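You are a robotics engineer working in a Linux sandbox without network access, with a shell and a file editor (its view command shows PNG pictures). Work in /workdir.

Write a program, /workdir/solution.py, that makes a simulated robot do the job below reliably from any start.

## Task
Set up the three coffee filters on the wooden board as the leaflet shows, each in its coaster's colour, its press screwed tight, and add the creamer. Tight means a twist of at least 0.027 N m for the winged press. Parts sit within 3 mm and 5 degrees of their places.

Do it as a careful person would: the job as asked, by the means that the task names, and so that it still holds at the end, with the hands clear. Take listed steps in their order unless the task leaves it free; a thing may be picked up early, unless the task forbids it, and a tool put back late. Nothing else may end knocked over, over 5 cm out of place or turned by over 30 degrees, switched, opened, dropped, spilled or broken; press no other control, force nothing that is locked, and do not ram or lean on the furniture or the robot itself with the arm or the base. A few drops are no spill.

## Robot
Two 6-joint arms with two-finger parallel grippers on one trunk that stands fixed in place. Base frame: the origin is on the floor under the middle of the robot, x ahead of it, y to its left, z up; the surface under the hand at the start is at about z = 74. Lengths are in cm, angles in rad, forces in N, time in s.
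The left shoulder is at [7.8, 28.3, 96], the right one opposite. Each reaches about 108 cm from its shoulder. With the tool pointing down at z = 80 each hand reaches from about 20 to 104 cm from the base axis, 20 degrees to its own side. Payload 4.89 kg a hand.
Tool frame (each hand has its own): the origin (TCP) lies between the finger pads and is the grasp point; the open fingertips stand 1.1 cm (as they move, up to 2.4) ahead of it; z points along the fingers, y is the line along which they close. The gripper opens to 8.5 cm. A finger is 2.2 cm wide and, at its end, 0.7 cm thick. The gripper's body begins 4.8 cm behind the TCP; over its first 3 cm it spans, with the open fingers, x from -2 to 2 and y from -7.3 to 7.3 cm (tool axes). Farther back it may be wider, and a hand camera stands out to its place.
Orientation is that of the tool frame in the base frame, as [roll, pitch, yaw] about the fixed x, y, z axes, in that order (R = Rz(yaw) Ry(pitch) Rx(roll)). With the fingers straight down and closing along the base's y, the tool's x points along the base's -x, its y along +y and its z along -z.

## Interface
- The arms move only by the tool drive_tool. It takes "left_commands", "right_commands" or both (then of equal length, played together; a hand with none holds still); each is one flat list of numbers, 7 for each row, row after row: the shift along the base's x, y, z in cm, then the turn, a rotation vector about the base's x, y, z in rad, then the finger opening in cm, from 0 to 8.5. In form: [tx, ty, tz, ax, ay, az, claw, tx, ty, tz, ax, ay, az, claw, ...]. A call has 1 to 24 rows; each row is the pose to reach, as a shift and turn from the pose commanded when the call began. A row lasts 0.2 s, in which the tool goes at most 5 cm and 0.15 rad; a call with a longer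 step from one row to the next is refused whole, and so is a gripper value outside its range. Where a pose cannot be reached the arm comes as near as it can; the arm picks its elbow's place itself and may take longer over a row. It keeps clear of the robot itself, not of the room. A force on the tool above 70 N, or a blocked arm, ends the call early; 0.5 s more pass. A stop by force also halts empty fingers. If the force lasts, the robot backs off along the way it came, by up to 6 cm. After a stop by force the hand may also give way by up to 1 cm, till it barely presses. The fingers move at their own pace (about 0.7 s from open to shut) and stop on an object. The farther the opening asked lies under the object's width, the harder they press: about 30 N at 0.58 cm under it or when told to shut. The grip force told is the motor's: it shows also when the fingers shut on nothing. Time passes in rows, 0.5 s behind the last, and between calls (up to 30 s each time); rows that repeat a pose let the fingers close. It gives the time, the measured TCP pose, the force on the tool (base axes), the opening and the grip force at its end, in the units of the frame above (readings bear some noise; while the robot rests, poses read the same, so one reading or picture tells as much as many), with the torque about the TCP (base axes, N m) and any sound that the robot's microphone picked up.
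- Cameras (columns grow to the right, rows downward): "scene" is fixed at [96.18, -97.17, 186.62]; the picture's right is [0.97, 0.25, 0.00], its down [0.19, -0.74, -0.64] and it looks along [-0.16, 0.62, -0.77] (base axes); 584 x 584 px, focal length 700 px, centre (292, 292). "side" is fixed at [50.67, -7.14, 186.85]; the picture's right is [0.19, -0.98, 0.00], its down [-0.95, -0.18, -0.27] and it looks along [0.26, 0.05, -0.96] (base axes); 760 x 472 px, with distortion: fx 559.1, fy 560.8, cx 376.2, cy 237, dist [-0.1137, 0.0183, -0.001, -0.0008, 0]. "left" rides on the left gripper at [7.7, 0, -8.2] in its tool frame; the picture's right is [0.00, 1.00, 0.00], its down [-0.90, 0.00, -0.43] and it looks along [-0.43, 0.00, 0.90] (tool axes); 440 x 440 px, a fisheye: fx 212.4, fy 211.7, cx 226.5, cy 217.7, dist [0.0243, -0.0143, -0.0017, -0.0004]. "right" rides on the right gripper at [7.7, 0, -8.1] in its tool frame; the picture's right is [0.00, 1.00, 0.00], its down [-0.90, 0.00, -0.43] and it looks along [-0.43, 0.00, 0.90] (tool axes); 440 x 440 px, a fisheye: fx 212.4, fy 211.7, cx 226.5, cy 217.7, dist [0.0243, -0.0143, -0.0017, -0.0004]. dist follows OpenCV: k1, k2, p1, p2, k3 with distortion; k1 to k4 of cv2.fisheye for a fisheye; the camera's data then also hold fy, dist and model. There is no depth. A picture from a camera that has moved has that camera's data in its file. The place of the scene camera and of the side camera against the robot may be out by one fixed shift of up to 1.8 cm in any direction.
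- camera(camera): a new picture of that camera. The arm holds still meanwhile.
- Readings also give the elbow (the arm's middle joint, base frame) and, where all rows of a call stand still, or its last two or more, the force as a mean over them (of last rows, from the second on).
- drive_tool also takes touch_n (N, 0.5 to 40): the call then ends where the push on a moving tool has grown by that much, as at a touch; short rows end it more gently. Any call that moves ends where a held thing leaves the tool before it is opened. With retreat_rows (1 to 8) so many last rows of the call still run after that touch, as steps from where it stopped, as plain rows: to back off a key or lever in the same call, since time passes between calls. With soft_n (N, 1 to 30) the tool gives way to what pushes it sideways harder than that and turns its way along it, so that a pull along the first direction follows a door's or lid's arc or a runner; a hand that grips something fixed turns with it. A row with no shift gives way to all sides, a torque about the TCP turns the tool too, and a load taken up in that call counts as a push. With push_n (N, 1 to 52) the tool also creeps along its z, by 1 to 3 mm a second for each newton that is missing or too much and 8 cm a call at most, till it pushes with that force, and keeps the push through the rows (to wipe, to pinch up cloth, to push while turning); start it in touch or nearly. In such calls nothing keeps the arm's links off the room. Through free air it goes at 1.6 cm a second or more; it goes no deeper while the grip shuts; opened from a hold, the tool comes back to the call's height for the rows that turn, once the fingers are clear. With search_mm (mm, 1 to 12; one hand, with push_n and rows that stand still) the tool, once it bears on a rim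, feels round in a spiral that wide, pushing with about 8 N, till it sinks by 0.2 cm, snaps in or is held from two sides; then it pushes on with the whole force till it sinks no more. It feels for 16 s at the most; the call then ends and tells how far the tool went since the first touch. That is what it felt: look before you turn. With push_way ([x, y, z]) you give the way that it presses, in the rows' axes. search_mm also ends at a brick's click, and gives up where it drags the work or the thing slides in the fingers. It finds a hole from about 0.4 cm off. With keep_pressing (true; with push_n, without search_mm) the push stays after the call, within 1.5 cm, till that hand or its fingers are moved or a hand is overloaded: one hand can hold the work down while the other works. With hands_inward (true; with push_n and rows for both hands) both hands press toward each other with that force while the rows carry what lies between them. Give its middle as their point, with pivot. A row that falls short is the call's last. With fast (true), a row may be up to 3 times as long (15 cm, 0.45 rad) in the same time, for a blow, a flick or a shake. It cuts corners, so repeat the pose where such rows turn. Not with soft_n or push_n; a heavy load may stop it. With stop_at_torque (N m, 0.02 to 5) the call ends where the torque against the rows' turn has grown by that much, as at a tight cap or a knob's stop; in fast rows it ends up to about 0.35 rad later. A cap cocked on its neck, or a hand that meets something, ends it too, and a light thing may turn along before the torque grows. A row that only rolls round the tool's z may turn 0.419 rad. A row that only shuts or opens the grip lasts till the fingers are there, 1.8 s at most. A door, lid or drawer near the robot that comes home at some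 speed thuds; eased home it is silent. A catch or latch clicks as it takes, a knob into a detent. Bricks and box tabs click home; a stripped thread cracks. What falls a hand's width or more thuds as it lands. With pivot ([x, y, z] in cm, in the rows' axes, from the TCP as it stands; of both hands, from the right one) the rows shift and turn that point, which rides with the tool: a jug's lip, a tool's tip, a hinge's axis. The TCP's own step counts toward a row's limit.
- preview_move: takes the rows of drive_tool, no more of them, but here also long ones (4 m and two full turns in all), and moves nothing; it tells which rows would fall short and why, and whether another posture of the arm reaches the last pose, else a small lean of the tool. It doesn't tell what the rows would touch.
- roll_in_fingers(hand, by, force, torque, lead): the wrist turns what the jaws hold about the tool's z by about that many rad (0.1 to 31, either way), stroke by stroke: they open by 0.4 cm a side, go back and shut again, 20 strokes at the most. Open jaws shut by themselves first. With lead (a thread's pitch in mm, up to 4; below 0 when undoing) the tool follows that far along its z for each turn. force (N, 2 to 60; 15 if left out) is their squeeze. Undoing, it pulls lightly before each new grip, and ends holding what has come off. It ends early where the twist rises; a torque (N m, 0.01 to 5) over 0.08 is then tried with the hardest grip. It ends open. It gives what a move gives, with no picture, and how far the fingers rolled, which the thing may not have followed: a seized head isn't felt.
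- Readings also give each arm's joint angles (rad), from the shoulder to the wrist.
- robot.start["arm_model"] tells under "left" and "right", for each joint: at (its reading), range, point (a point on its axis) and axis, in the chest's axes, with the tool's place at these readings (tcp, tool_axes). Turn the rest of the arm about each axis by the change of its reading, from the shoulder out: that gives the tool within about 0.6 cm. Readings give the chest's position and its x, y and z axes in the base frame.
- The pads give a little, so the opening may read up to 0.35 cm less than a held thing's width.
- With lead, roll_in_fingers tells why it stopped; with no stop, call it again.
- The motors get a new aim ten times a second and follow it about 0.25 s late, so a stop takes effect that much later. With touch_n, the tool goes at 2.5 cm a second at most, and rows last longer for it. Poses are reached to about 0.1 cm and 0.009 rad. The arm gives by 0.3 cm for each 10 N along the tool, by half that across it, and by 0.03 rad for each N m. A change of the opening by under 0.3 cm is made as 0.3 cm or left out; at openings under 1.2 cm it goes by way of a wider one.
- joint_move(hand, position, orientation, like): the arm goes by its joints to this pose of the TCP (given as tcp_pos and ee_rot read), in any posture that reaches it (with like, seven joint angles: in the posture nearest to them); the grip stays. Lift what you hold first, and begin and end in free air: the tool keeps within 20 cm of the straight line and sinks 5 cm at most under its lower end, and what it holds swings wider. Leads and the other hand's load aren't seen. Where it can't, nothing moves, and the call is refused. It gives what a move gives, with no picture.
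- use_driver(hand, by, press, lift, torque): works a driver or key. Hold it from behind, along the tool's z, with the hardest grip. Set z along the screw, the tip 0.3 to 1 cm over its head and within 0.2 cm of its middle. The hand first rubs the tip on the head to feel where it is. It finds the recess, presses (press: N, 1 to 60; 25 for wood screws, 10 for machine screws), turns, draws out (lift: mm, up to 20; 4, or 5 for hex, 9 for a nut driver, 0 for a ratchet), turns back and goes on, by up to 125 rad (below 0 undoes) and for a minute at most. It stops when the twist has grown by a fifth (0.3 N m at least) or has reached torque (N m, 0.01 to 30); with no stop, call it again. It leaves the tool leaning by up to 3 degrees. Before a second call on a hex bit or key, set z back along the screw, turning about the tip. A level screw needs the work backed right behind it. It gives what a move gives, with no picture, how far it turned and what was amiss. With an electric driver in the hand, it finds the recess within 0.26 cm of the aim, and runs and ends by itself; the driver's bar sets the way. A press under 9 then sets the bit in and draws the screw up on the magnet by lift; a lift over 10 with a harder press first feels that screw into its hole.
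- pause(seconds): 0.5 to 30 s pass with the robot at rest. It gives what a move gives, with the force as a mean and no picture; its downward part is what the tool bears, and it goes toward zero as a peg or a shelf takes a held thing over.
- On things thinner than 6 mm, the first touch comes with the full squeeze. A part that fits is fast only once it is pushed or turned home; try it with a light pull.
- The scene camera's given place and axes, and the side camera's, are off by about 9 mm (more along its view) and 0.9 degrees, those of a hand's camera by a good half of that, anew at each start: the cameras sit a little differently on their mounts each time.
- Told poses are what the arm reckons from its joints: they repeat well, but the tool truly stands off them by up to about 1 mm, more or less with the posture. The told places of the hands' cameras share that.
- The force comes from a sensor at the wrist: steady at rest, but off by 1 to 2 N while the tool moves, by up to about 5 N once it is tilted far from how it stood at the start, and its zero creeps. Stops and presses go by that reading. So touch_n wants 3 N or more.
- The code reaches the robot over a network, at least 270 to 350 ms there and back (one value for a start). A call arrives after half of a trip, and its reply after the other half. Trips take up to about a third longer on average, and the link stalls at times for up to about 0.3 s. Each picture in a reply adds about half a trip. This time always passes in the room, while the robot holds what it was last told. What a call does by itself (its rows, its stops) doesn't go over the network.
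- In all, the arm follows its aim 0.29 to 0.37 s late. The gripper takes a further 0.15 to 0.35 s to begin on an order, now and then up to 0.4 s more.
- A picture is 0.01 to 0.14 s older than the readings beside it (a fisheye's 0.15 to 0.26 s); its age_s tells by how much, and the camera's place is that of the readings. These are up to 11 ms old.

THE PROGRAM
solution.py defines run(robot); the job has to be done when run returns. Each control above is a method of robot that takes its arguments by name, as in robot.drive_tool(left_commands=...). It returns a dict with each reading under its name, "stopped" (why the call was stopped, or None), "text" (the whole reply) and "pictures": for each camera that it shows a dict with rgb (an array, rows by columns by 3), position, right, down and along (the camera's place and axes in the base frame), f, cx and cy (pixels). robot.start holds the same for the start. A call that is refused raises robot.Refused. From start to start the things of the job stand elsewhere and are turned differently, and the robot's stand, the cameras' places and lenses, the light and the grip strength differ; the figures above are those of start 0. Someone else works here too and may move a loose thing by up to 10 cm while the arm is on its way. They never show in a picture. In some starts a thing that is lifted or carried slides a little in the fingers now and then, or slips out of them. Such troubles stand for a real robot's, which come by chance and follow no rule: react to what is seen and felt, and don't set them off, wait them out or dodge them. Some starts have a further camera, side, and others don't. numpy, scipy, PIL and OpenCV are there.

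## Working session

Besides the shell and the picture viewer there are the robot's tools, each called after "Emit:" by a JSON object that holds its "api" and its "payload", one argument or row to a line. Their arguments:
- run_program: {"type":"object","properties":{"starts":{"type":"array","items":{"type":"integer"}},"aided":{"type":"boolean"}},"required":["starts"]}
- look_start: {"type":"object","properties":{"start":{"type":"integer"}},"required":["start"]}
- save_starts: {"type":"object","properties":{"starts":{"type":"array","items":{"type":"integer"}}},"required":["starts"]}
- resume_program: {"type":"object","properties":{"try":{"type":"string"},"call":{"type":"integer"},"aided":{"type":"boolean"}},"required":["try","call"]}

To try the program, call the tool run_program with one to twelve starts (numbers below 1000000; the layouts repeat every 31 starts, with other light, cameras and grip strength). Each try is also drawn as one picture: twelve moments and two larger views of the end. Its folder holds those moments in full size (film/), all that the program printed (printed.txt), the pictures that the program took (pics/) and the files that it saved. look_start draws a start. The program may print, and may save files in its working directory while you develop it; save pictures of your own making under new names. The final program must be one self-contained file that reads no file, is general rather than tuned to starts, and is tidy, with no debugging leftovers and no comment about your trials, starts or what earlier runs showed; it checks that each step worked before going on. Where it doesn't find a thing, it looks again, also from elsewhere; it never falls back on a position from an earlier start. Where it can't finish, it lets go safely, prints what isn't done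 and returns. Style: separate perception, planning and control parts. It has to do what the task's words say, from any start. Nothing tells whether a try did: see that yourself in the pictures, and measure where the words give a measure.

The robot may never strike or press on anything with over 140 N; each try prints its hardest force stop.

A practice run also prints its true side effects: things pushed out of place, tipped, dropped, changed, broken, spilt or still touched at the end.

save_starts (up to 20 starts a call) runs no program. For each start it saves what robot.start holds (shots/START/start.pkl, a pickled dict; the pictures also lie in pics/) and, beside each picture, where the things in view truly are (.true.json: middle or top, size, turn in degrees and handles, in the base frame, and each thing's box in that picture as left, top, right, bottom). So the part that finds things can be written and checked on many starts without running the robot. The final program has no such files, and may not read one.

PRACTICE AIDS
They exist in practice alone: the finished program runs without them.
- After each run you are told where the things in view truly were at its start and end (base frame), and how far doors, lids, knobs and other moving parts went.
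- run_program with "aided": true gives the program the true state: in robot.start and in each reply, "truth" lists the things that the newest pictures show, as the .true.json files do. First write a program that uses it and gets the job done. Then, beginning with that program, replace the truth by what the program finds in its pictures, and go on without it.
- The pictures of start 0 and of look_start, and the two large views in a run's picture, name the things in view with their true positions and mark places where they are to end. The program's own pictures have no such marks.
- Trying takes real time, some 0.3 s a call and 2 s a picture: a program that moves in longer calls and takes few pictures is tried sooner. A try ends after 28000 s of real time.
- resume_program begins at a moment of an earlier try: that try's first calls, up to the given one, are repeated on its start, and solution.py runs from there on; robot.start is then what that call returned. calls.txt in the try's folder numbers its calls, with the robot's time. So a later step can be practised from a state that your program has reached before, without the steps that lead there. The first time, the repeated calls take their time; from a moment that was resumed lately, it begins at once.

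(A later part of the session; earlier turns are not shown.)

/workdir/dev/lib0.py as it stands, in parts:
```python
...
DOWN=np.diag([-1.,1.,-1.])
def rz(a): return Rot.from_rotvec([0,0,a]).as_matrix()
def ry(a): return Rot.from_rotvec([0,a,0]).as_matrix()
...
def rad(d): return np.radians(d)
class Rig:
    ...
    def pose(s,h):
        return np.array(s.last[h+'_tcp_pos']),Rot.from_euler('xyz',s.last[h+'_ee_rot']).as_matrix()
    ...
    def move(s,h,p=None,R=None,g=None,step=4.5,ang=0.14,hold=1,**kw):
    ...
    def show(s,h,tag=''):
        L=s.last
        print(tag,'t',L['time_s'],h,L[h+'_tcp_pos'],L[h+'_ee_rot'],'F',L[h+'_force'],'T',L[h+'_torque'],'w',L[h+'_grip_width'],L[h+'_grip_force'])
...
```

Emit:
{"api": "resume_program", "payload": {
  "try": "009_start9",
  "call": 80,
  "aided": true
}}

```text
start 9: the program ran to its end; ended at 233 s after 69 calls; force stops 0; side effects: phin press2 is still touched; picture: runs/010_start9/film.png
truly, at the start (base frame, cm): short glass middle [86.5, 24.3, 77.8], turned 172.0 degrees; red drip plate middle [87.1, -1.8, 74.9], turned -92.0 degrees; red brewing cup middle [73.7, -25.6, 76.7], turned -46.0 degrees; red phin lid middle [74.6, 38.2, 75.9], turned -68.0 degrees; short glass middle [91.6, 53.5, 77.8], turned 145.0 degrees; gold drip plate middle [58.1, 2.0, 74.9], turned 132.0 degrees; gold brewing cup middle [62.6, -36.2, 76.7], turned -50.0 degrees; gold phin lid middle [58.7, 16.2, 75.9], turned 1.0 degrees; short glass middle [61.4, 35.9, 77.8], turned 24.0 degrees; blue drip plate middle [90.5, 13.7, 74.9], turned 140.0 degrees; blue brewing cup middle [91.8, -25.0, 76.7], turned -122.0 degrees; blue phin lid middle [95.6, 41.5, 75.9], turned -9.0 degrees; china creamer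 middle [79.5, 47.9, 76.5], turned -108.0 degrees; winged press middle [90.0, -11.2, 75.6], turned 41.0 degrees; winged press middle [83.2, -21.5, 75.6], turned 51.0 degrees; winged press middle [71.8, -41.7, 75.6], turned -77.0 degrees
truly, at the end (base frame, cm): short glass middle [86.5, 24.3, 77.8], turned 172.0 degrees; red drip plate middle [87.1, -1.8, 74.9], turned -92.0 degrees; red brewing cup middle [73.7, -25.6, 76.7], turned -46.0 degrees; red phin lid middle [74.6, 38.2, 75.9], turned -68.0 degrees; short glass middle [91.6, 53.5, 77.8], turned 145.0 degrees; gold drip plate middle [73.1, 5.0, 83.6], turned -70.0 degrees; gold brewing cup middle [73.0, 4.9, 86.3], turned 49.0 degrees; gold phin lid middle [58.7, 16.2, 75.9], turned 1.0 degrees; short glass middle [73.0, 5.1, 79.6], turned 23.0 degrees; blue drip plate middle [90.5, 13.7, 74.9], turned 140.0 degrees; blue brewing cup middle [91.8, -25.0, 76.7], turned -122.0 degrees; blue phin lid middle [95.6, 41.5, 75.9], turned -9.0 degrees; china creamer middle [79.5, 47.9, 76.5], turned -108.0 degrees; winged press middle [90.0, -11.2, 75.6], turned 41.0 degrees; winged press middle [83.2, -21.5, 75.6], turned 51.0 degrees; winged press middle [73.0, 4.9, 87.4], turned -30.0 degrees
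ss', 85.1, 150.0, 0)]
turn0 [73.06, 4.93, 92.14] 60 F [0.7, 0.4, 3.0] Tz 0.01 w 0.6 None [('plate', 82.6, 113.0, 0), ('g cup', 83.6, -116.0, 0), ('glass', 75.8, 23.0, 0), ('press', 85.0, 60.0, 0)]
turn0 [73.04, 4.92, 92.11] 330 F [0.4, -0.6, 2.3] Tz 0.0 w 0.6 None [('plate', 82.6, 113.0, 0), ('g cup', 83.5, -116.0, 0), ('glass', 75.8, 23.0, 0), ('press', 85.0, -30.0, 0)]

turn1 [73.01, 4.93, 92.02] 60 F [-0.2, -0.3, 4.1] Tz -0.01 w 0.6 None [('plate', 82.6, 111.0, 0), ('g cup', 83.5, -119.0, 0), ('glass', 75.8, 23.0, 0), ('press', 85.0, -120.0, 0)]
turn1 [73.01, 4.91, 92.0] 330 F [-0.6, 0.0, 2.6] Tz 0.02 w 0.6 None [('plate', 82.6, 111.0, 0), ('g cup', 83.5, -120.0, 0), ('glass', 75.8, 23.0, 0), ('press', 85.0, 150.0, 0)]
turn2 [73.02, 4.92, 91.99] 60 F [-0.5, 0.1, 2.5] Tz 0.0 w 0.6 None [('plate', 82.6, 110.0, 0), ('g cup', 83.5, -121.0, 0), ('glass', 75.8, 23.0, 0), ('press', 84.9, 60.0, 0)]
turn2 [73.0, 4.91, 91.98] 330 F [-0.2, -0.4, 2.6] Tz -0.01 w 0.6 None [('plate', 82.6, 110.0, 0), ('g cup', 83.5, -121.0, 0), ('glass', 75.8, 23.0, 0), ('press', 84.9, -30.0, 0)]
turn3 [73.0, 4.94, 91.89] 60 F [0.0, -0.3, 2.8] Tz 0.01 w 0.6 None [('plate', 82.6, 109.0, 0), ('g cup', 83.5, -123.0, 0), ('glass', 75.8, 23.0, 0), ('press', 84.9, -120.0, 0)]
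turn3 [73.01, 4.92, 91.87] 330 F [0.6, -0.6, 2.7] Tz -0.01 w 0.6 None [('plate', 82.6, 109.0, 0), ('g cup', 83.5, -124.0, 0), ('glass', 75.8, 23.0, 0), ('press', 84.8, 150.0, 0)]
turn4 [73.03, 4.96, 91.86] 60 F [-0.4, -0.9, 2.2] Tz 0.01 w 0.6 None [('plate', 82.6, 108.0, 0), ('g cup', 83.6, -126.0, 0), ('glass', 75.8, 23.0, 0), ('press', 84.8, 60.0, 0)]
turn4 [72.97, 4.97, 91.84] 330 F [0.1, 0.0, 2.9] Tz 0.0 w 0.6 None [('plate', 82.6, 108.0, 0), ('g cup', 83.6, -127.0, 0), ('glass', 75.8, 23.0, 0), ('press', 84.8, -30.0, 0)]
turn5 [72.97, 4.97, 91.86] 60 F [-0.1, -0.2, 3.1] Tz 0.0 w 0.6 None [('plate', 82.6, 107.0, 0), ('g cup', 83.6, -127.0, 0), ('glass', 75.8, 23.0, 0), ('press', 84.8, -120.0, 0)]
turn5 [72.98, 5.01, 91.84] 330 F [0.0, 0.3, 2.3] Tz 0.02 w 0.6 None [('plate', 82.6, 100.0, 0), ('g cup', 83.6, -135.0, 0), ('glass', 75.8, 23.0, 0), ('press', 84.8, 150.0, 0)]
turn6 [73.01, 5.0, 91.79] 60 F [-0.6, 0.0, 2.8] Tz 0.01 w 0.6 None [('plate', 82.6, 13.0, 0), ('g cup', 83.5, 135.0, 0), ('glass', 75.8, 23.0, 0), ('press', 84.7, 60.0, 0)]
turn6 [72.99, 4.99, 91.78] 330 F [-1.0, -0.6, 2.6] Tz 0.02 w 0.6 None [('plate', 82.6, -70.0, 0), ('g cup', 83.5, 49.0, 0), ('glass', 75.8, 23.0, 0), ('press', 84.7, -30.0, 0)]
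```

```bash
cd /workdir; head -3 runs/010_start9/printed.txt; cat > dev/e7.py <<'E'
def run(robot):
    g=Rig(robot); h='right'; g.grip[h]=0
    R=rz(rad(-37))@ry(-rad(70))@DOWN; c=np.array([73.0,4.95,87.2])-R[:,2]*0.8
    g.move('left',c-R[:,2]*10+[0,0,3],R,g=8.5); g.move('left',c-R[:,2]*6); g.move('left',c); g.move('left',g=0,hold=0); g.show('left')
    tot=0
    for k in range(46):
        d=40 if k<3 else 5 if k<36 else 12
        if tot+d>290: break
        tot+=d
        g.last=robot.drive_tool(right_commands=[0,0,0,0,0,-rad(d)/2,0,0,0,0,0,0,-rad(d),0])
        x=g.last['text'].split('chest axes')[1].split('\n')[1:]
        L=g.last=robot.pause(seconds=1.5)
        s=''
        if k%3==0:
            T=robot.camera(camera='right')['truth']; s=[(t['name'][-3:],t['yaw']) for t in T if abs(t['centre'][0]-73)<2 and abs(t['centre'][1]-5)<2 and t['name'][-3:] in('cup','ess')]
        print(tot,round(np.degrees(L['right_ee_rot'][2])+180,1),L['right_torque'][2],L['right_force'],s,*x)
    print(L['text'][-500:])
E
cat dev/lib0.py dev/e7.py > solution.py
```

```text
open [72.94, 4.85, 95.1] 150 F [-0.6, -0.6, -0.2] Tz 0.0 w 1.48 None [('plate', 82.6, 125.0, 0), ('g cup', 83.6, -99.0, 0), ('glass', 75.8, 24.0, 0), ('press', 85.1, 166.0, 0)]
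shut [73.05, 4.96, 92.17] 150 F [-0.2, -0.5, -0.6] Tz 0.01 w 0.6 None [('plate', 82.6, 114.0, 0), ('g cup', 83.6, -114.0, 0), ('glass', 75.8, 24.0, 0), ('press', 85.1, 150.0, 0)]
turn0 [73.06, 4.93, 92.14] 60 F [0.7, 0.4, 3.0] Tz 0.01 w 0.6 None [('plate', 82.6, 113.0, 0), ('g cup', 83.6, -116.0, 0), ('glass', 75.8, 23.0, 0), ('press', 85.0, 60.0, 0)]
```

Emit:
{"api": "resume_program", "payload": {
  "try": "010_start9",
  "call": 130,
  "aided": true
}}

```text
start 9: the program ran to its end; ended at 351 s after 88 calls; force stops 0; side effects: phin cup1 is still touched; picture: runs/011_start9/film.png
truly, at the start (base frame, cm): short glass middle [86.5, 24.3, 77.8], turned 172.0 degrees; red drip plate middle [87.1, -1.8, 74.9], turned -92.0 degrees; red brewing cup middle [73.7, -25.6, 76.7], turned -46.0 degrees; red phin lid middle [74.6, 38.2, 75.9], turned -68.0 degrees; short glass middle [91.6, 53.5, 77.8], turned 145.0 degrees; gold drip plate middle [58.1, 2.0, 74.9], turned 132.0 degrees; gold brewing cup middle [62.6, -36.2, 76.7], turned -50.0 degrees; gold phin lid middle [58.7, 16.2, 75.9], turned 1.0 degrees; short glass middle [61.4, 35.9, 77.8], turned 24.0 degrees; blue drip plate middle [90.5, 13.7, 74.9], turned 140.0 degrees; blue brewing cup middle [91.8, -25.0, 76.7], turned -122.0 degrees; blue phin lid middle [95.6, 41.5, 75.9], turned -9.0 degrees; china creamer middle [79.5, 47.9, 76.5], turned -108.0 degrees; winged press middle [90.0, -11.2, 75.6], turned 41.0 degrees; winged press middle [83.2, -21.5, 75.6], turned 51.0 degrees; winged press middle [71.8, -41.7, 75.6], turned -77.0 degrees
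truly, at the end (base frame, cm): short glass middle [86.5, 24.3, 77.8], turned 172.0 degrees; red drip plate middle [87.1, -1.8, 74.9], turned -92.0 degrees; red brewing cup middle [73.7, -25.6, 76.7], turned -46.0 degrees; red phin lid middle [74.6, 38.2, 75.9], turned -68.0 degrees; short glass middle [91.6, 53.5, 77.8], turned 145.0 degrees; gold drip plate middle [73.0, 5.0, 83.6], turned 105.0 degrees; gold brewing cup middle [73.2, 4.6, 86.6], turned -135.0 degrees; gold phin lid middle [58.7, 16.2, 75.9], turned 1.0 degrees; short glass middle [72.9, 5.0, 79.6], turned 24.0 degrees; blue drip plate middle [90.5, 13.7, 74.9], turned 140.0 degrees; blue brewing cup middle [91.8, -25.0, 76.7], turned -122.0 degrees; blue phin lid middle [95.6, 41.5, 75.9], turned -9.0 degrees; china creamer middle [79.5, 47.9, 76.5], turned -108.0 degrees; winged press middle [90.0, -11.2, 75.6], turned 41.0 degrees; winged press middle [83.2, -21.5, 75.6], turned 51.0 degrees; winged press middle [73.3, 4.5, 87.7], turned -127.0 degrees
 t 214.2 left [72.35, 5.45, 87.52] [3.14, 1.223, 2.496] F [-0.5, 2.9, 1.4] T [0.06, 0.17, -0.31] w 6.99 39.7
40 110.1 0.0 [-0.5, -1.0, 0.4] [('cup', -127.0), ('ess', -70.0)]
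80 70.3 0.0 [0.3, -0.5, -0.4] 
120 30.4 -0.01 [-0.3, 0.6, 0.3] 
125 25.0 0.02 [-0.4, -0.3, -0.6] [('cup', -127.0), ('ess', -155.0)]
130 20.3 0.01 [-0.9, -0.5, 0.0] 
135 15.3 0.0 [-0.2, -0.2, 0.1] 
140 10.3 0.0 [-0.9, -0.3, 0.4] [('cup', -127.0), ('ess', -170.0)]
145 5.2 0.01 [-1.0, -0.5, 0.1] 
150 0.1 -0.02 [-1.1, 0.1, 0.6] 
155 355.3 0.04 [-0.3, -0.3, 0.2] [('cup', -127.0), ('ess', 175.0)]
160 350.2 0.01 [-0.5, 0.9, -0.3] 
165 345.4 0.0 [-0.7, 0.2, -0.3] 
170 340.2 0.0 [-1.3, 0.1, -0.4] [('cup', -127.0), ('ess', 160.0)]
175 335.1 0.01 [-0.7, 0.0, -0.1] 
180 330.4 0.02 [-1.4, 0.2, -0.4] 
185 325.2 0.05 [-0.3, 0.4, -1.0] [('cup', -127.0), ('ess', 145.0)]
190 320.4 0.05 [-0.1, 0.0, -0.1] 
195 316.1 0.46 [-0.2, -0.9, -0.3] 
200 311.7 0.85 [-0.7, -0.8, -0.3] [('cup', -131.0), ('ess', 134.0)]
205 306.8 0.88 [-0.8, -0.5, -0.1] 
210 301.7 0.9 [-0.9, -0.1, -0.2] 
215 296.7 0.88 [-1.8, 1.3, -0.4] [('cup', -132.0), ('ess', 133.0)]
220 291.9 0.86 [-0.2, 1.9, 0.4] 
225 286.6 0.85 [0.1, 3.6, 0.2] 
230 281.6 0.82 [-0.8, 4.1, -0.4] [('cup', -133.0), ('ess', 132.0)]
235 276.6 0.79 [-0.9, 4.3, 0.9] 
240 271.3 0.67 [-1.3, 8.5, 0.1] 
245 266.4 0.61 [-0.8, 10.0, 0.6] [('cup', -133.0), ('ess', 132.0)]
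250 261.0 0.49 [0.4, 12.8, 1.0] 
255 255.0 -0.02 [-1.2, 0.5, 0.3]  stopped in row 2 (right hand): the held thing left the tool; the commanded pose is now the measured one
260 250.0 -0.02 [-0.3, -0.4, 0.2] [('cup', -135.0), ('ess', -127.0)]
265 245.1 0.0 [0.3, 0.3, 0.0] 
270 240.2 0.01 [0.5, 0.1, -0.3] 
275 235.3 -0.01 [-0.1, -0.4, 0.3] [('cup', -135.0), ('ess', -127.0)]
280 230.1 -0.03 [-0.5, 0.1, 0.0] 
285 225.0 -0.01 [0.1, -0.2, 0.2] 
94, 0.892, 0.0, 1.855, 3.941, 1.145, -0.164]
left_elbow: [38.3, 34.91, 122.7]
right_tcp_pos: [72.79, 5.28, 92.2]
right_ee_rot: [-3.138, -0.009, 0.786]
right_force: [0.1, -0.2, 0.2]
right_mean force: [-0.03, -0.2, 0.1]
right_torque: [0.03, 0.02, -0.01]
right_grip_width: 0.0
right_grip_force: 31.7
right_joint angles: [0.45, 0.855, 0.0, 0.909, 1.772, 1.564, 2.806]
right_elbow: [34.6, -27.42, 123.91]
chest position: [0.02, -0.02, 95.99]
chest axes: [[1.0, 0.0, 0.0], [0.0, 1.0, 0.0], [0.0, 0.0, 1.0]]
```

```bash
cd /workdir; sed -n 78,84p runs/010_start9/calls.txt; cat > dev/e8.py <<'E'
def st(g,tag):
    L=g.last; T=g.r.camera(camera='right')['truth']
    T={t['name'][-3:]:t for t in T if abs(t['centre'][0]-73)<2 and abs(t['centre'][1]-5)<2}
    print(tag,L['right_tcp_pos'],round(np.degrees(L['right_ee_rot'][2])+180),'F',L['right_force'],'Tz',L['right_torque'][2],L['stopped'] and L['stopped'][:70],[(k,t['centre'][:2],t['yaw']) for k,t in T.items() if k in('cup','ass')],T['ess']['foot_top_z'][0],'rel',(T['ess']['yaw']-T['cup']['yaw'])%360-360,*L['text'].split('chest axes')[1].split('\n')[1:])
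def turn(g,deg,n,**kw):
    rows=[[0,0,0,0,0,-rad(deg)*i/n,0] for i in range(1,n+1)]
    g.last=g.r.drive_tool(right_commands=[float(v) for r in rows for v in r],**kw)
def run(robot):
    g=Rig(robot); h='right'; g.grip[h]=0
    turn(g,150,8,push_n=4); st(g,'4')
    for P in (8,8,12,12,16,16,22,22):
        turn(g,0,3,push_n=P); turn(g,17,4,push_n=P); st(g,P)
    g.move(h,g=1.5,hold=0); st(g,'open')
    p,R=g.pose(h); g.move(h,p+[0,0,3]); st(g,'up')
E
cat dev/lib0.py dev/e8.py > solution.py
```

```text
78 130.0 s drive_tool
79 130.3 s camera
80 131.8 s drive_tool
81 133.2 s drive_tool
82 133.6 s camera
83 135.0 s drive_tool
84 136.7 s drive_tool
```

Emit:
{"api": "resume_program", "payload": {
  "try": "010_start9",
  "call": 130,
  "aided": true
}}

```text
start 9: the program ran to its end; ended at 243 s after 30 calls; force stops 0; side effects: none; picture: runs/012_start9/film.png
truly, at the start (base frame, cm): short glass middle [86.5, 24.3, 77.8], turned 172.0 degrees; red drip plate middle [87.1, -1.8, 74.9], turned -92.0 degrees; red brewing cup middle [73.7, -25.6, 76.7], turned -46.0 degrees; red phin lid middle [74.6, 38.2, 75.9], turned -68.0 degrees; short glass middle [91.6, 53.5, 77.8], turned 145.0 degrees; gold drip plate middle [58.1, 2.0, 74.9], turned 132.0 degrees; gold brewing cup middle [62.6, -36.2, 76.7], turned -50.0 degrees; gold phin lid middle [58.7, 16.2, 75.9], turned 1.0 degrees; short glass middle [61.4, 35.9, 77.8], turned 24.0 degrees; blue drip plate middle [90.5, 13.7, 74.9], turned 140.0 degrees; blue brewing cup middle [91.8, -25.0, 76.7], turned -122.0 degrees; blue phin lid middle [95.6, 41.5, 75.9], turned -9.0 degrees; china creamer middle [79.5, 47.9, 76.5], turned -108.0 degrees; winged press middle [90.0, -11.2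, 75.6], turned 41.0 degrees; winged press middle [83.2, -21.5, 75.6], turned 51.0 degrees; winged press middle [71.8, -41.7, 75.6], turned -77.0 degrees
truly, at the end (base frame, cm): short glass middle [86.5, 24.3, 77.8], turned 172.0 degrees; red drip plate middle [87.1, -1.8, 74.9], turned -92.0 degrees; red brewing cup middle [73.7, -25.6, 76.7], turned -46.0 degrees; red phin lid middle [74.6, 38.2, 75.9], turned -68.0 degrees; short glass middle [91.6, 53.5, 77.8], turned 145.0 degrees; gold drip plate middle [73.1, 5.1, 83.6], turned 27.0 degrees; gold brewing cup middle [73.1, 5.0, 86.3], turned 139.0 degrees; gold phin lid middle [58.7, 16.2, 75.9], turned 1.0 degrees; short glass middle [73.0, 5.1, 79.6], turned 21.0 degrees; blue drip plate middle [90.5, 13.7, 74.9], turned 140.0 degrees; blue brewing cup middle [91.8, -25.0, 76.7], turned -122.0 degrees; blue phin lid middle [95.6, 41.5, 75.9], turned -9.0 degrees; china creamer middle [79.5, 47.9, 76.5], turned -108.0 degrees; winged press middle [90.0, -11.2, 75.6], turned 41.0 degrees; winged press middle [83.2, -21.5, 75.6], turned 51.0 degrees; winged press middle [73.1, 5.0, 87.4], turned 44.0 degrees
4 [72.96, 5.01, 91.84] 360 F [-0.9, -0.2, 3.4] Tz 0.02 None [('cup', [73.0, 5.0], -128.0), ('ass', [73.0, 5.1], 23.0)] 84.8 rel -52.0
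8 [73.02, 5.02, 91.82] 343 F [0.4, -0.2, 6.6] Tz 0.02 None [('cup', [73.0, 5.0], -128.0), ('ass', [73.0, 5.1], 23.0)] 84.7 rel -69.0
8 [73.04, 5.02, 91.81] 326 F [-0.5, 0.2, 8.8] Tz 0.02 None [('cup', [73.1, 5.0], -129.0), ('ass', [73.0, 5.1], 23.0)] 84.7 rel -85.0
12 [73.06, 5.04, 91.8] 309 F [-0.5, -0.8, 12.8] Tz 0.03 None [('cup', [73.1, 5.0], -136.0), ('ass', [73.0, 5.1], 23.0)] 84.7 rel -95.0
12 [73.06, 5.03, 91.8] 292 F [-0.3, 0.3, 12.4] Tz 0.02 None [('cup', [73.1, 5.0], -153.0), ('ass', [73.0, 5.1], 22.0)] 84.7 rel -95.0
16 [73.05, 5.04, 91.8] 275 F [-0.8, 0.6, 15.2] Tz 0.05 None [('cup', [73.1, 5.0], -170.0), ('ass', [73.0, 5.1], 22.0)] 84.7 rel -95.0
16 [73.07, 5.03, 91.8] 258 F [0.5, 0.0, 15.5] Tz 0.07 None [('cup', [73.1, 5.0], 173.0), ('ass', [73.0, 5.1], 22.0)] 84.7 rel -95.0
22 [73.06, 5.06, 91.76] 241 F [-0.1, -0.3, 22.6] Tz 0.06 None [('cup', [73.1, 5.0], 156.0), ('ass', [73.0, 5.1], 21.0)] 84.7 rel -95.0
22 [73.09, 5.07, 91.76] 224 F [-0.5, -0.3, 23.0] Tz 0.06 None [('cup', [73.1, 5.0], 139.0), ('ass', [73.0, 5.1], 21.0)] 84.7 rel -95.0
open [73.1, 5.06, 91.67] 224 F [0.3, 0.0, 0.3] Tz 0.0 None [('cup', [73.1, 5.0], 139.0), ('ass', [73.0, 5.1], 21.0)] 84.8 rel -95.0
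up [72.98, 4.96, 93.46] 224 F [-0.4, -0.6, -0.7] Tz 0.0 None [('cup', [73.1, 5.0], 139.0), ('ass', [73.0, 5.1], 21.0)] 84.8 rel -95.0
```

```bash
cd /workdir; ls; ls dev runs tmp | head -100; cat dev/lib0.py; cat dev/kin0.py
```

```text
dev
pics
runs
shots
solution.py
start0
tmp
dev:
cam.py
e1.py
e2.py
e3.py
e4.py
e4b.py
e5.py
e6.py
e7.py
e8.py
kin0.py
lib0.py
m1.py
m2.py
m3.py
meas.py

runs:
003_start2
004_start0
005_start0
006_start9
007_start9
008_start9
009_start9
010_start9
011_start9
012_start9

tmp:
KL.pkl
a.png
mont.py
mount9_left.npy
mount9_right.npy
scatter.png
scene_0.png
scene_12.png
scene_18.png
scene_24.png
scene_30.png
scene_6.png
stats.py
import numpy as np, pickle, cv2
from scipy.spatial.transform import Rotation as Rot
DOWN=np.diag([-1.,1.,-1.])
def rz(a): return Rot.from_rotvec([0,0,a]).as_matrix()
def ry(a): return Rot.from_rotvec([0,a,0]).as_matrix()
def rx(a): return Rot.from_rotvec([a,0,0]).as_matrix()
def rad(d): return np.radians(d)
class Rig:
    def __init__(s,robot):
        s.r=robot; s.last=robot.start; s.n=0; s.log=[]
        s.grip={h:min(8.5,s.last[h+'_grip_width']) for h in('left','right')}
    def pose(s,h):
        return np.array(s.last[h+'_tcp_pos']),Rot.from_euler('xyz',s.last[h+'_ee_rot']).as_matrix()
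    def rows(s,h,p,R,g,step=4.5,ang=0.14,hold=0):
        p0,R0=s.pose(h)
        dp=np.array(p)-p0; rv=Rot.from_matrix(R@R0.T).as_rotvec()
        n=max(1,int(np.ceil(max(np.linalg.norm(dp)/step,np.linalg.norm(rv)/ang))))
        rows=[[*(dp*k/n),*(rv*k/n),g] for k in range(1,n+1)]
        return rows+[rows[-1]]*hold
    def move(s,h,p=None,R=None,g=None,step=4.5,ang=0.14,hold=1,**kw):
        p0,R0=s.pose(h)
        p=p0 if p is None else p; R=R0 if R is None else R
        if g is not None: s.grip[h]=g
        while True:
            rows=s.rows(h,p,R,s.grip[h],step,ang,hold)
            s.last=s.r.drive_tool(**{h+'_commands':[float(v) for r in rows[:24] for v in r]},**kw)
            if s.last['stopped']: print('STOP',s.last['stopped']); break
            if len(rows)<=24+hold: break
        return s.last
    def show(s,h,tag=''):
        L=s.last
        print(tag,'t',L['time_s'],h,L[h+'_tcp_pos'],L[h+'_ee_rot'],'F',L[h+'_force'],'T',L[h+'_torque'],'w',L[h+'_grip_width'],L[h+'_grip_force'])
    def snap(s,cam,tag=''):
        r=s.r.camera(camera=cam); p=dict(r['pictures'][cam]); p['tag']=tag; p['cam']=cam
        if cam in('left','right'): p['pose']=s.pose(cam)
        p['truth']=r.get('truth')
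        s.log.append(p); pickle.dump(s.log,open('log.pkl','wb'))
        return r
def things(robot,name):
    T=robot.start['truth']
    if isinstance(T,dict): T=T.get('things',T)
    return [t for t in T if name in t['name']]
def tipof(w):
    s=0.641-(8.5-w)/2/5.7
    return 1.11+5.8*(np.sqrt(1-s*s)-0.7675)
def tr(g,name,near,cam='side'):
    T=g.r.camera(camera=cam)['truth']; T=[t for t in T if name in t['name']]
    if not T: print('TRUTH none',name); return None
    t=min(T,key=lambda t:np.linalg.norm(np.array(t['centre'][:2])-near[:2])); print('TRUTH',t['name'],t['centre'],t['yaw'],t['tilt'],t['foot_top_z']); return t
import numpy as np
from scipy.spatial.transform import Rotation as Rot
def ik(side,p,R):
    s=1 if side=='left' else -1
    M=np.array([1,s,1.]); p=p*M; R=R*M[:,None]*M[None,:]
    B=np.array([6,42,96.]); z=R[:,2]; W=p-24.2*z; d=W-B
    phi=np.arctan2(d[1],d[0])+np.arcsin(13.35/np.hypot(d[0],d[1]))
    er=np.array([np.cos(phi),np.sin(phi),0]); et=np.array([-er[1],er[0],0])
    u=np.cross(z,et); u/=np.linalg.norm(u)
    W1=W-10*u; a=(W1-B)@er; h=W1[2]-96; D=np.hypot(a,h)
    q4=np.arccos(np.clip((D*D-42.5**2-39.22**2)/(2*42.5*39.22),-1,1))
    q2=np.arctan2(a,h)-np.arctan2(39.22*np.sin(q4),42.5+39.22*np.cos(q4))
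    th=np.arctan2(-u[2],u@er); q5=q2+q4-th; q6=np.arccos(-z@et)
    q7=np.arctan2(-R[:,0]@np.cross(-z,u),-R[:,0]@u)
    E=B+42.5*(np.sin(q2)*er+np.cos(q2)*np.array([0,0,1]))
    J=dict(S=B-13.8*et,E1=E-13.8*et,E2=E-.7*et,W1=W1+12.65*et,W2=W1,W3=W,F=W+10*z,et=et,u=u)
    return np.array([-phi,q2,0,q4,q5,q6,q7]),D,{k:v*M for k,v in J.items()}
```

```bash
cd /workdir; cat dev/cam.py dev/meas.py; cat dev/m2.py | head -80
```

```text
import numpy as np,cv2,pickle
def project(p,X):
    X=np.asarray(X,float)-p['position']
    x,y,z=X@p['right'],X@p['down'],X@p['along']
    if p.get('model')=='fisheye':
        r=np.hypot(x,y); th=np.arctan2(r,z); k=p['dist']; t2=th*th
        d=th*(1+t2*(k[0]+t2*(k[1]+t2*(k[2]+t2*k[3]))))/np.maximum(r,1e-9)
        return np.stack([p['f']*x*d+p['cx'],p['fy']*y*d+p['cy']],-1)
    x,y=x/z,y/z
    if 'dist' in p:
        k1,k2,p1,p2,k3=p['dist']; r2=x*x+y*y; q=1+r2*(k1+r2*(k2+r2*k3))
        x,y=x*q+2*p1*x*y+p2*(r2+2*x*x),y*q+p1*(r2+2*y*y)+2*p2*x*y
    return np.stack([p['f']*x+p['cx'],p.get('fy',p['f'])*y+p['cy']],-1)
def plane(p,o,u,v,w,h,res):
    a,b=np.meshgrid((np.arange(round(w/res))+.5)*res-w/2,(np.arange(round(h/res))+.5)*res-h/2)
    uv=project(p,np.array(o)+a[...,None]*np.array(u)+b[...,None]*np.array(v)).astype(np.float32)
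    return cv2.remap(p['rgb'],uv[...,0],uv[...,1],cv2.INTER_CUBIC)
def save(f,im): cv2.imwrite(f,np.ascontiguousarray(im[:,:,::-1]))
import numpy as np, cv2, pickle, sys
from scipy.spatial.transform import Rotation as Rot
from cam import project as proj0, save
np.set_printoptions(precision=3,suppress=True,linewidth=200)
def cam(p,m):
    A=np.column_stack([p['right'],p['down'],p['along']]); B=A@Rot.from_rotvec(m[3:]).as_matrix()
    q=dict(p); q.update(position=p['position']+A@m[:3],right=B[:,0],down=B[:,1],along=B[:,2]); return q
def hidden(P,eye,solids,eps=.04):
    D=eye-P; a=D[:,0]**2+D[:,1]**2+1e-12; b=P[:,0]*D[:,0]+P[:,1]*D[:,1]; c0=P[:,0]**2+P[:,1]**2
    out=np.zeros(len(P),bool)
    for r0,z0,r1,z1 in solids:
        r=min(r0,r1)-eps; disc=b*b-a*(c0-r*r); s=np.sqrt(np.maximum(disc,0))
        ta,tb=(z0+eps-P[:,2])/D[:,2],(z1-eps-P[:,2])/D[:,2]
        lo=np.maximum(np.maximum((-b-s)/a,np.minimum(ta,tb)),0); hi=np.minimum((-b+s)/a,np.maximum(ta,tb))
        out|=(disc>0)&(hi>lo)
    return out
A=np.linspace(0,2*np.pi,60,endpoint=False)
def contour(shape,eye):
    solids,circles=shape; P=[];T=[]
    for r,z in circles+[c for s in solids for c in (s[:2],s[2:])]:
        P.append(np.c_[r*np.cos(A),r*np.sin(A),A*0+z]); T.append(np.c_[-np.sin(A),np.cos(A),A*0])
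    ok=[np.ones(len(P)*len(A),bool)]
    for r0,z0,r1,z1 in solids:
        re=r0+(r1-r0)*(eye[2]-z0)/(z1-z0); q=re/np.hypot(*eye[:2]); t=np.linspace(.1,.9,10)[:,None]
        for sg in(-1,1):
            a=np.arctan2(eye[1],eye[0])+sg*np.arccos(np.clip(q,-1,1)); u=np.array([np.cos(a),np.sin(a),0])
            p0,p1=r0*u+[0,0,z0],r1*u+[0,0,z1]; P.append(p0+t*(p1-p0)); T.append(np.tile((p1-p0)/np.linalg.norm(p1-p0),(10,1))); ok.append(np.full(10,abs(q)<.9))
    P=np.vstack(P); return P,np.vstack(T),np.concatenate(ok)
def fit(build,x,prior,sigmas=(6,4,3,2,1.5,1,1,.8,.8)):
    x=np.array(x,float); x0=x.copy()
    def pts(x):
        out=[]
        for p,shape,(o,R) in build(x):
            eye=(p['position']-o)@R; P,T,ok=contour(shape,eye); out.append((p,P,T,ok,eye,shape,o,R,proj0(p,P@R.T+o)))
        return out
    for sg in sigmas:
        cur=pts(x); sel=[];N=[];res=[];W=[]
        for p,P,T,ok,eye,shape,o,R,uv in cur:
            k=ok&~hidden(P,eye,shape[0])&(np.hypot(*(uv-220).T)<200)
            if 'mask' in p: k&=p['mask'](uv)
            t=proj0(p,(P+.01*T)@R.T+o)-uv; n=np.c_[-t[:,1],t[:,0]]; n/=np.linalg.norm(n,axis=1)[:,None]+1e-12
            s=np.arange(-3*sg-1,3*sg+1.01,.25); g=(uv[k,None]+s[None,:,None]*n[k,None]).astype(np.float32)
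            sel.append(k); N.append(n[k])
            if not k.any(): continue
            pr=cv2.remap(cv2.GaussianBlur(p['rgb'].astype(np.float32),(0,0),.6),g[...,0],g[...,1],cv2.INTER_CUBIC)
            e=np.linalg.norm(pr[:,4:]-pr[:,:-4],axis=2); s=s[2:-2]
            pk=np.zeros_like(e); pk[:,1:-1]=e[:,1:-1]*(e[:,1:-1]>=e[:,2:])*(e[:,1:-1]>e[:,:-2])
            sc=pk**2/(pk**2+15**2)*np.exp(-s**2/2/sg**2); j=sc.argmax(1); res.append(s[j]); W.append(sc.max(1))
        res=np.concatenate(res);W=np.concatenate(W); J=[]
        for i in range(len(x)):
            d=np.zeros(len(x)); d[i]=1e-4
            J.append(np.concatenate([((b[-1]-a[-1])[k]*n).sum(1) for a,b,k,n in zip(cur,pts(x+d),sel,N)])/1e-4)
        J=np.array(J).T; Pm=np.diag(1/np.array(prior)**2)
        x=x+np.linalg.solve(J.T@(J*W[:,None])+Pm,J.T@(W*res)-Pm@(x-x0))
    print('  rms',np.sqrt((W*res**2).sum()/W.sum()).round(3),'support',W.mean().round(2))
    return x,[(c[0],c[-1][k]) for c,k in zip(cur,sel)]
def draw(items,size=400):
    ims=[]
    for p,uv in items:
        if not len(uv): continue
        c=(uv.max(0)+uv.min(0))/2; h=(uv.max(0)-uv.min(0)).max()/2+10; k=size/2/h
        M=np.array([[k,0,size/2-k*c[0]],[0,k,size/2-k*c[1]]]); im=cv2.warpAffine(p['rgb'],M,(size,size),flags=cv2.INTER_CUBIC)
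        im=(255*(im/255)**.75).astype(np.uint8)
        for q in uv@M[:,:2].T+M[:,2]: cv2.circle(im,(int(round(q[0])),int(round(q[1]))),1,(0,255,0),-1)
        ims.append(im)
    return ims
def grid(ims,n,f='tmp/a.png'):
    ims=ims+[ims[0]*0]*(-len(ims)%n); save(f,np.vstack([np.hstack(ims[i:i+n]) for i in range(0,len(ims),n)]))
I=np.eye(3)
from meas import *
L=pickle.load(open('runs/006_start9/log.pkl','rb')); K=pickle.load(open('runs/005_start0/log.pkl','rb'))
for p in L+K: p['mask']=lambda uv:(uv[:,1]<252)|((abs(uv[:,0]-226)<68)&(uv[:,1]<320))
V=[K[i] for i in (1,5,7,8,9,10,3,6,0)]
def f(x):
    return [(cam(p,x[:6]),([(ro,0,ro,1.2)],[(ri,1.2)]),(np.array([x[6],x[7]+dy,75.8]),I)) for p in V for dy,ro,ri in((10.5,3.29,2.585),(0,3.29,2.585),(-10.5,3.29,2.585),(-18,2.6,2.085))]
x,_=fit(f,[0]*6+[73,-5.5],[.5]*3+[.01]*3+[1,1],sigmas=(8,8,6,6,4,3,2,1.5,1,1)); print(x)
K=[cam(p,x[:6]) if p['cam']=='right' else p for p in K]
M={h:np.load(f'tmp/mount9_{h}.npy') for h in('left','right')}
L=[cam(p,M[p['cam']]) if p['cam'] in M else p for p in L]
pickle.dump([[{k:v for k,v in p.items() if k!='mask'} for p in Z] for Z in(K,L)],open('tmp/KL.pkl','wb'))
ims=[]
def go(name,shape,d0,sets):
    global ims
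    n=len(d0); x0=list(d0)
    for V,c in sets: x0+=c
    def f(x): return [(p,shape(x[:n]),(x[n+3*i:n+3*i+3],I)) for i,(V,c) in enumerate(sets) for p in V]
    pr=sum([[.5,.5,.02 if c[2]==74 else .3] for V,c in sets],[])
    x,it=fit(f,x0,[.001]*n+pr,sigmas=(4,3,2,2)); x,it=fit(f,x,[.1]*n+pr,sigmas=(2,1.5,1.2,1,1,.8,.8))
    print(name,x[:n],x[n:]); ims+=draw(it,340)[:5]; ims+=[ims[0]*0]*(-len(ims)%5)
def held(i,z): 
    o=L[i]['other'][0]; return [o[0],o[1],o[2]-z]
go('plate',lambda d:([(d[0],0,d[0],d[1]),(d[2],d[1],d[2],d[3]),(d[4],d[3],d[4],d[5])],[(d[6],d[5])]),[2.4,.6,4.1,.8,2.9,1.9,2.65],[([K[4],K[5],L[19]][:2],[85.8,-33.9,74]),([L[19]],[58.1,2,74]),([L[22],L[23]],held(22,3.11))])
go('lid',lambda d:([(d[0],0,d[0],d[1]),(d[2],d[1],d[2],d[3]),(d[4],d[3],d[4],d[5])],[]),[2.9,.9,2.55,2.3,.8,3.9],[([K[6],K[7]],[58.2,3.7,74]),([L[27],L[28]],held(27,4.6))])
go('cup',lambda d:([(d[0],0,d[1],d[2])],[(d[3],d[2])]),[2.5,2.55,5.5,2.35],[([K[0],K[1]],[58.4,-28,74]),([L[32],L[33]],held(32,5))])
go('glass',lambda d:([(d[0],0,d[1],d[2])],[(d[3],d[2])]),[2.5,2.85,7.5,2.65],[([K[10],K[11]],[89.3,2.7,74]),([L[1],L[3],L[5],L[8],L[10],L[12]],[86.5,24.3,74])])
grid(ims,5)
```

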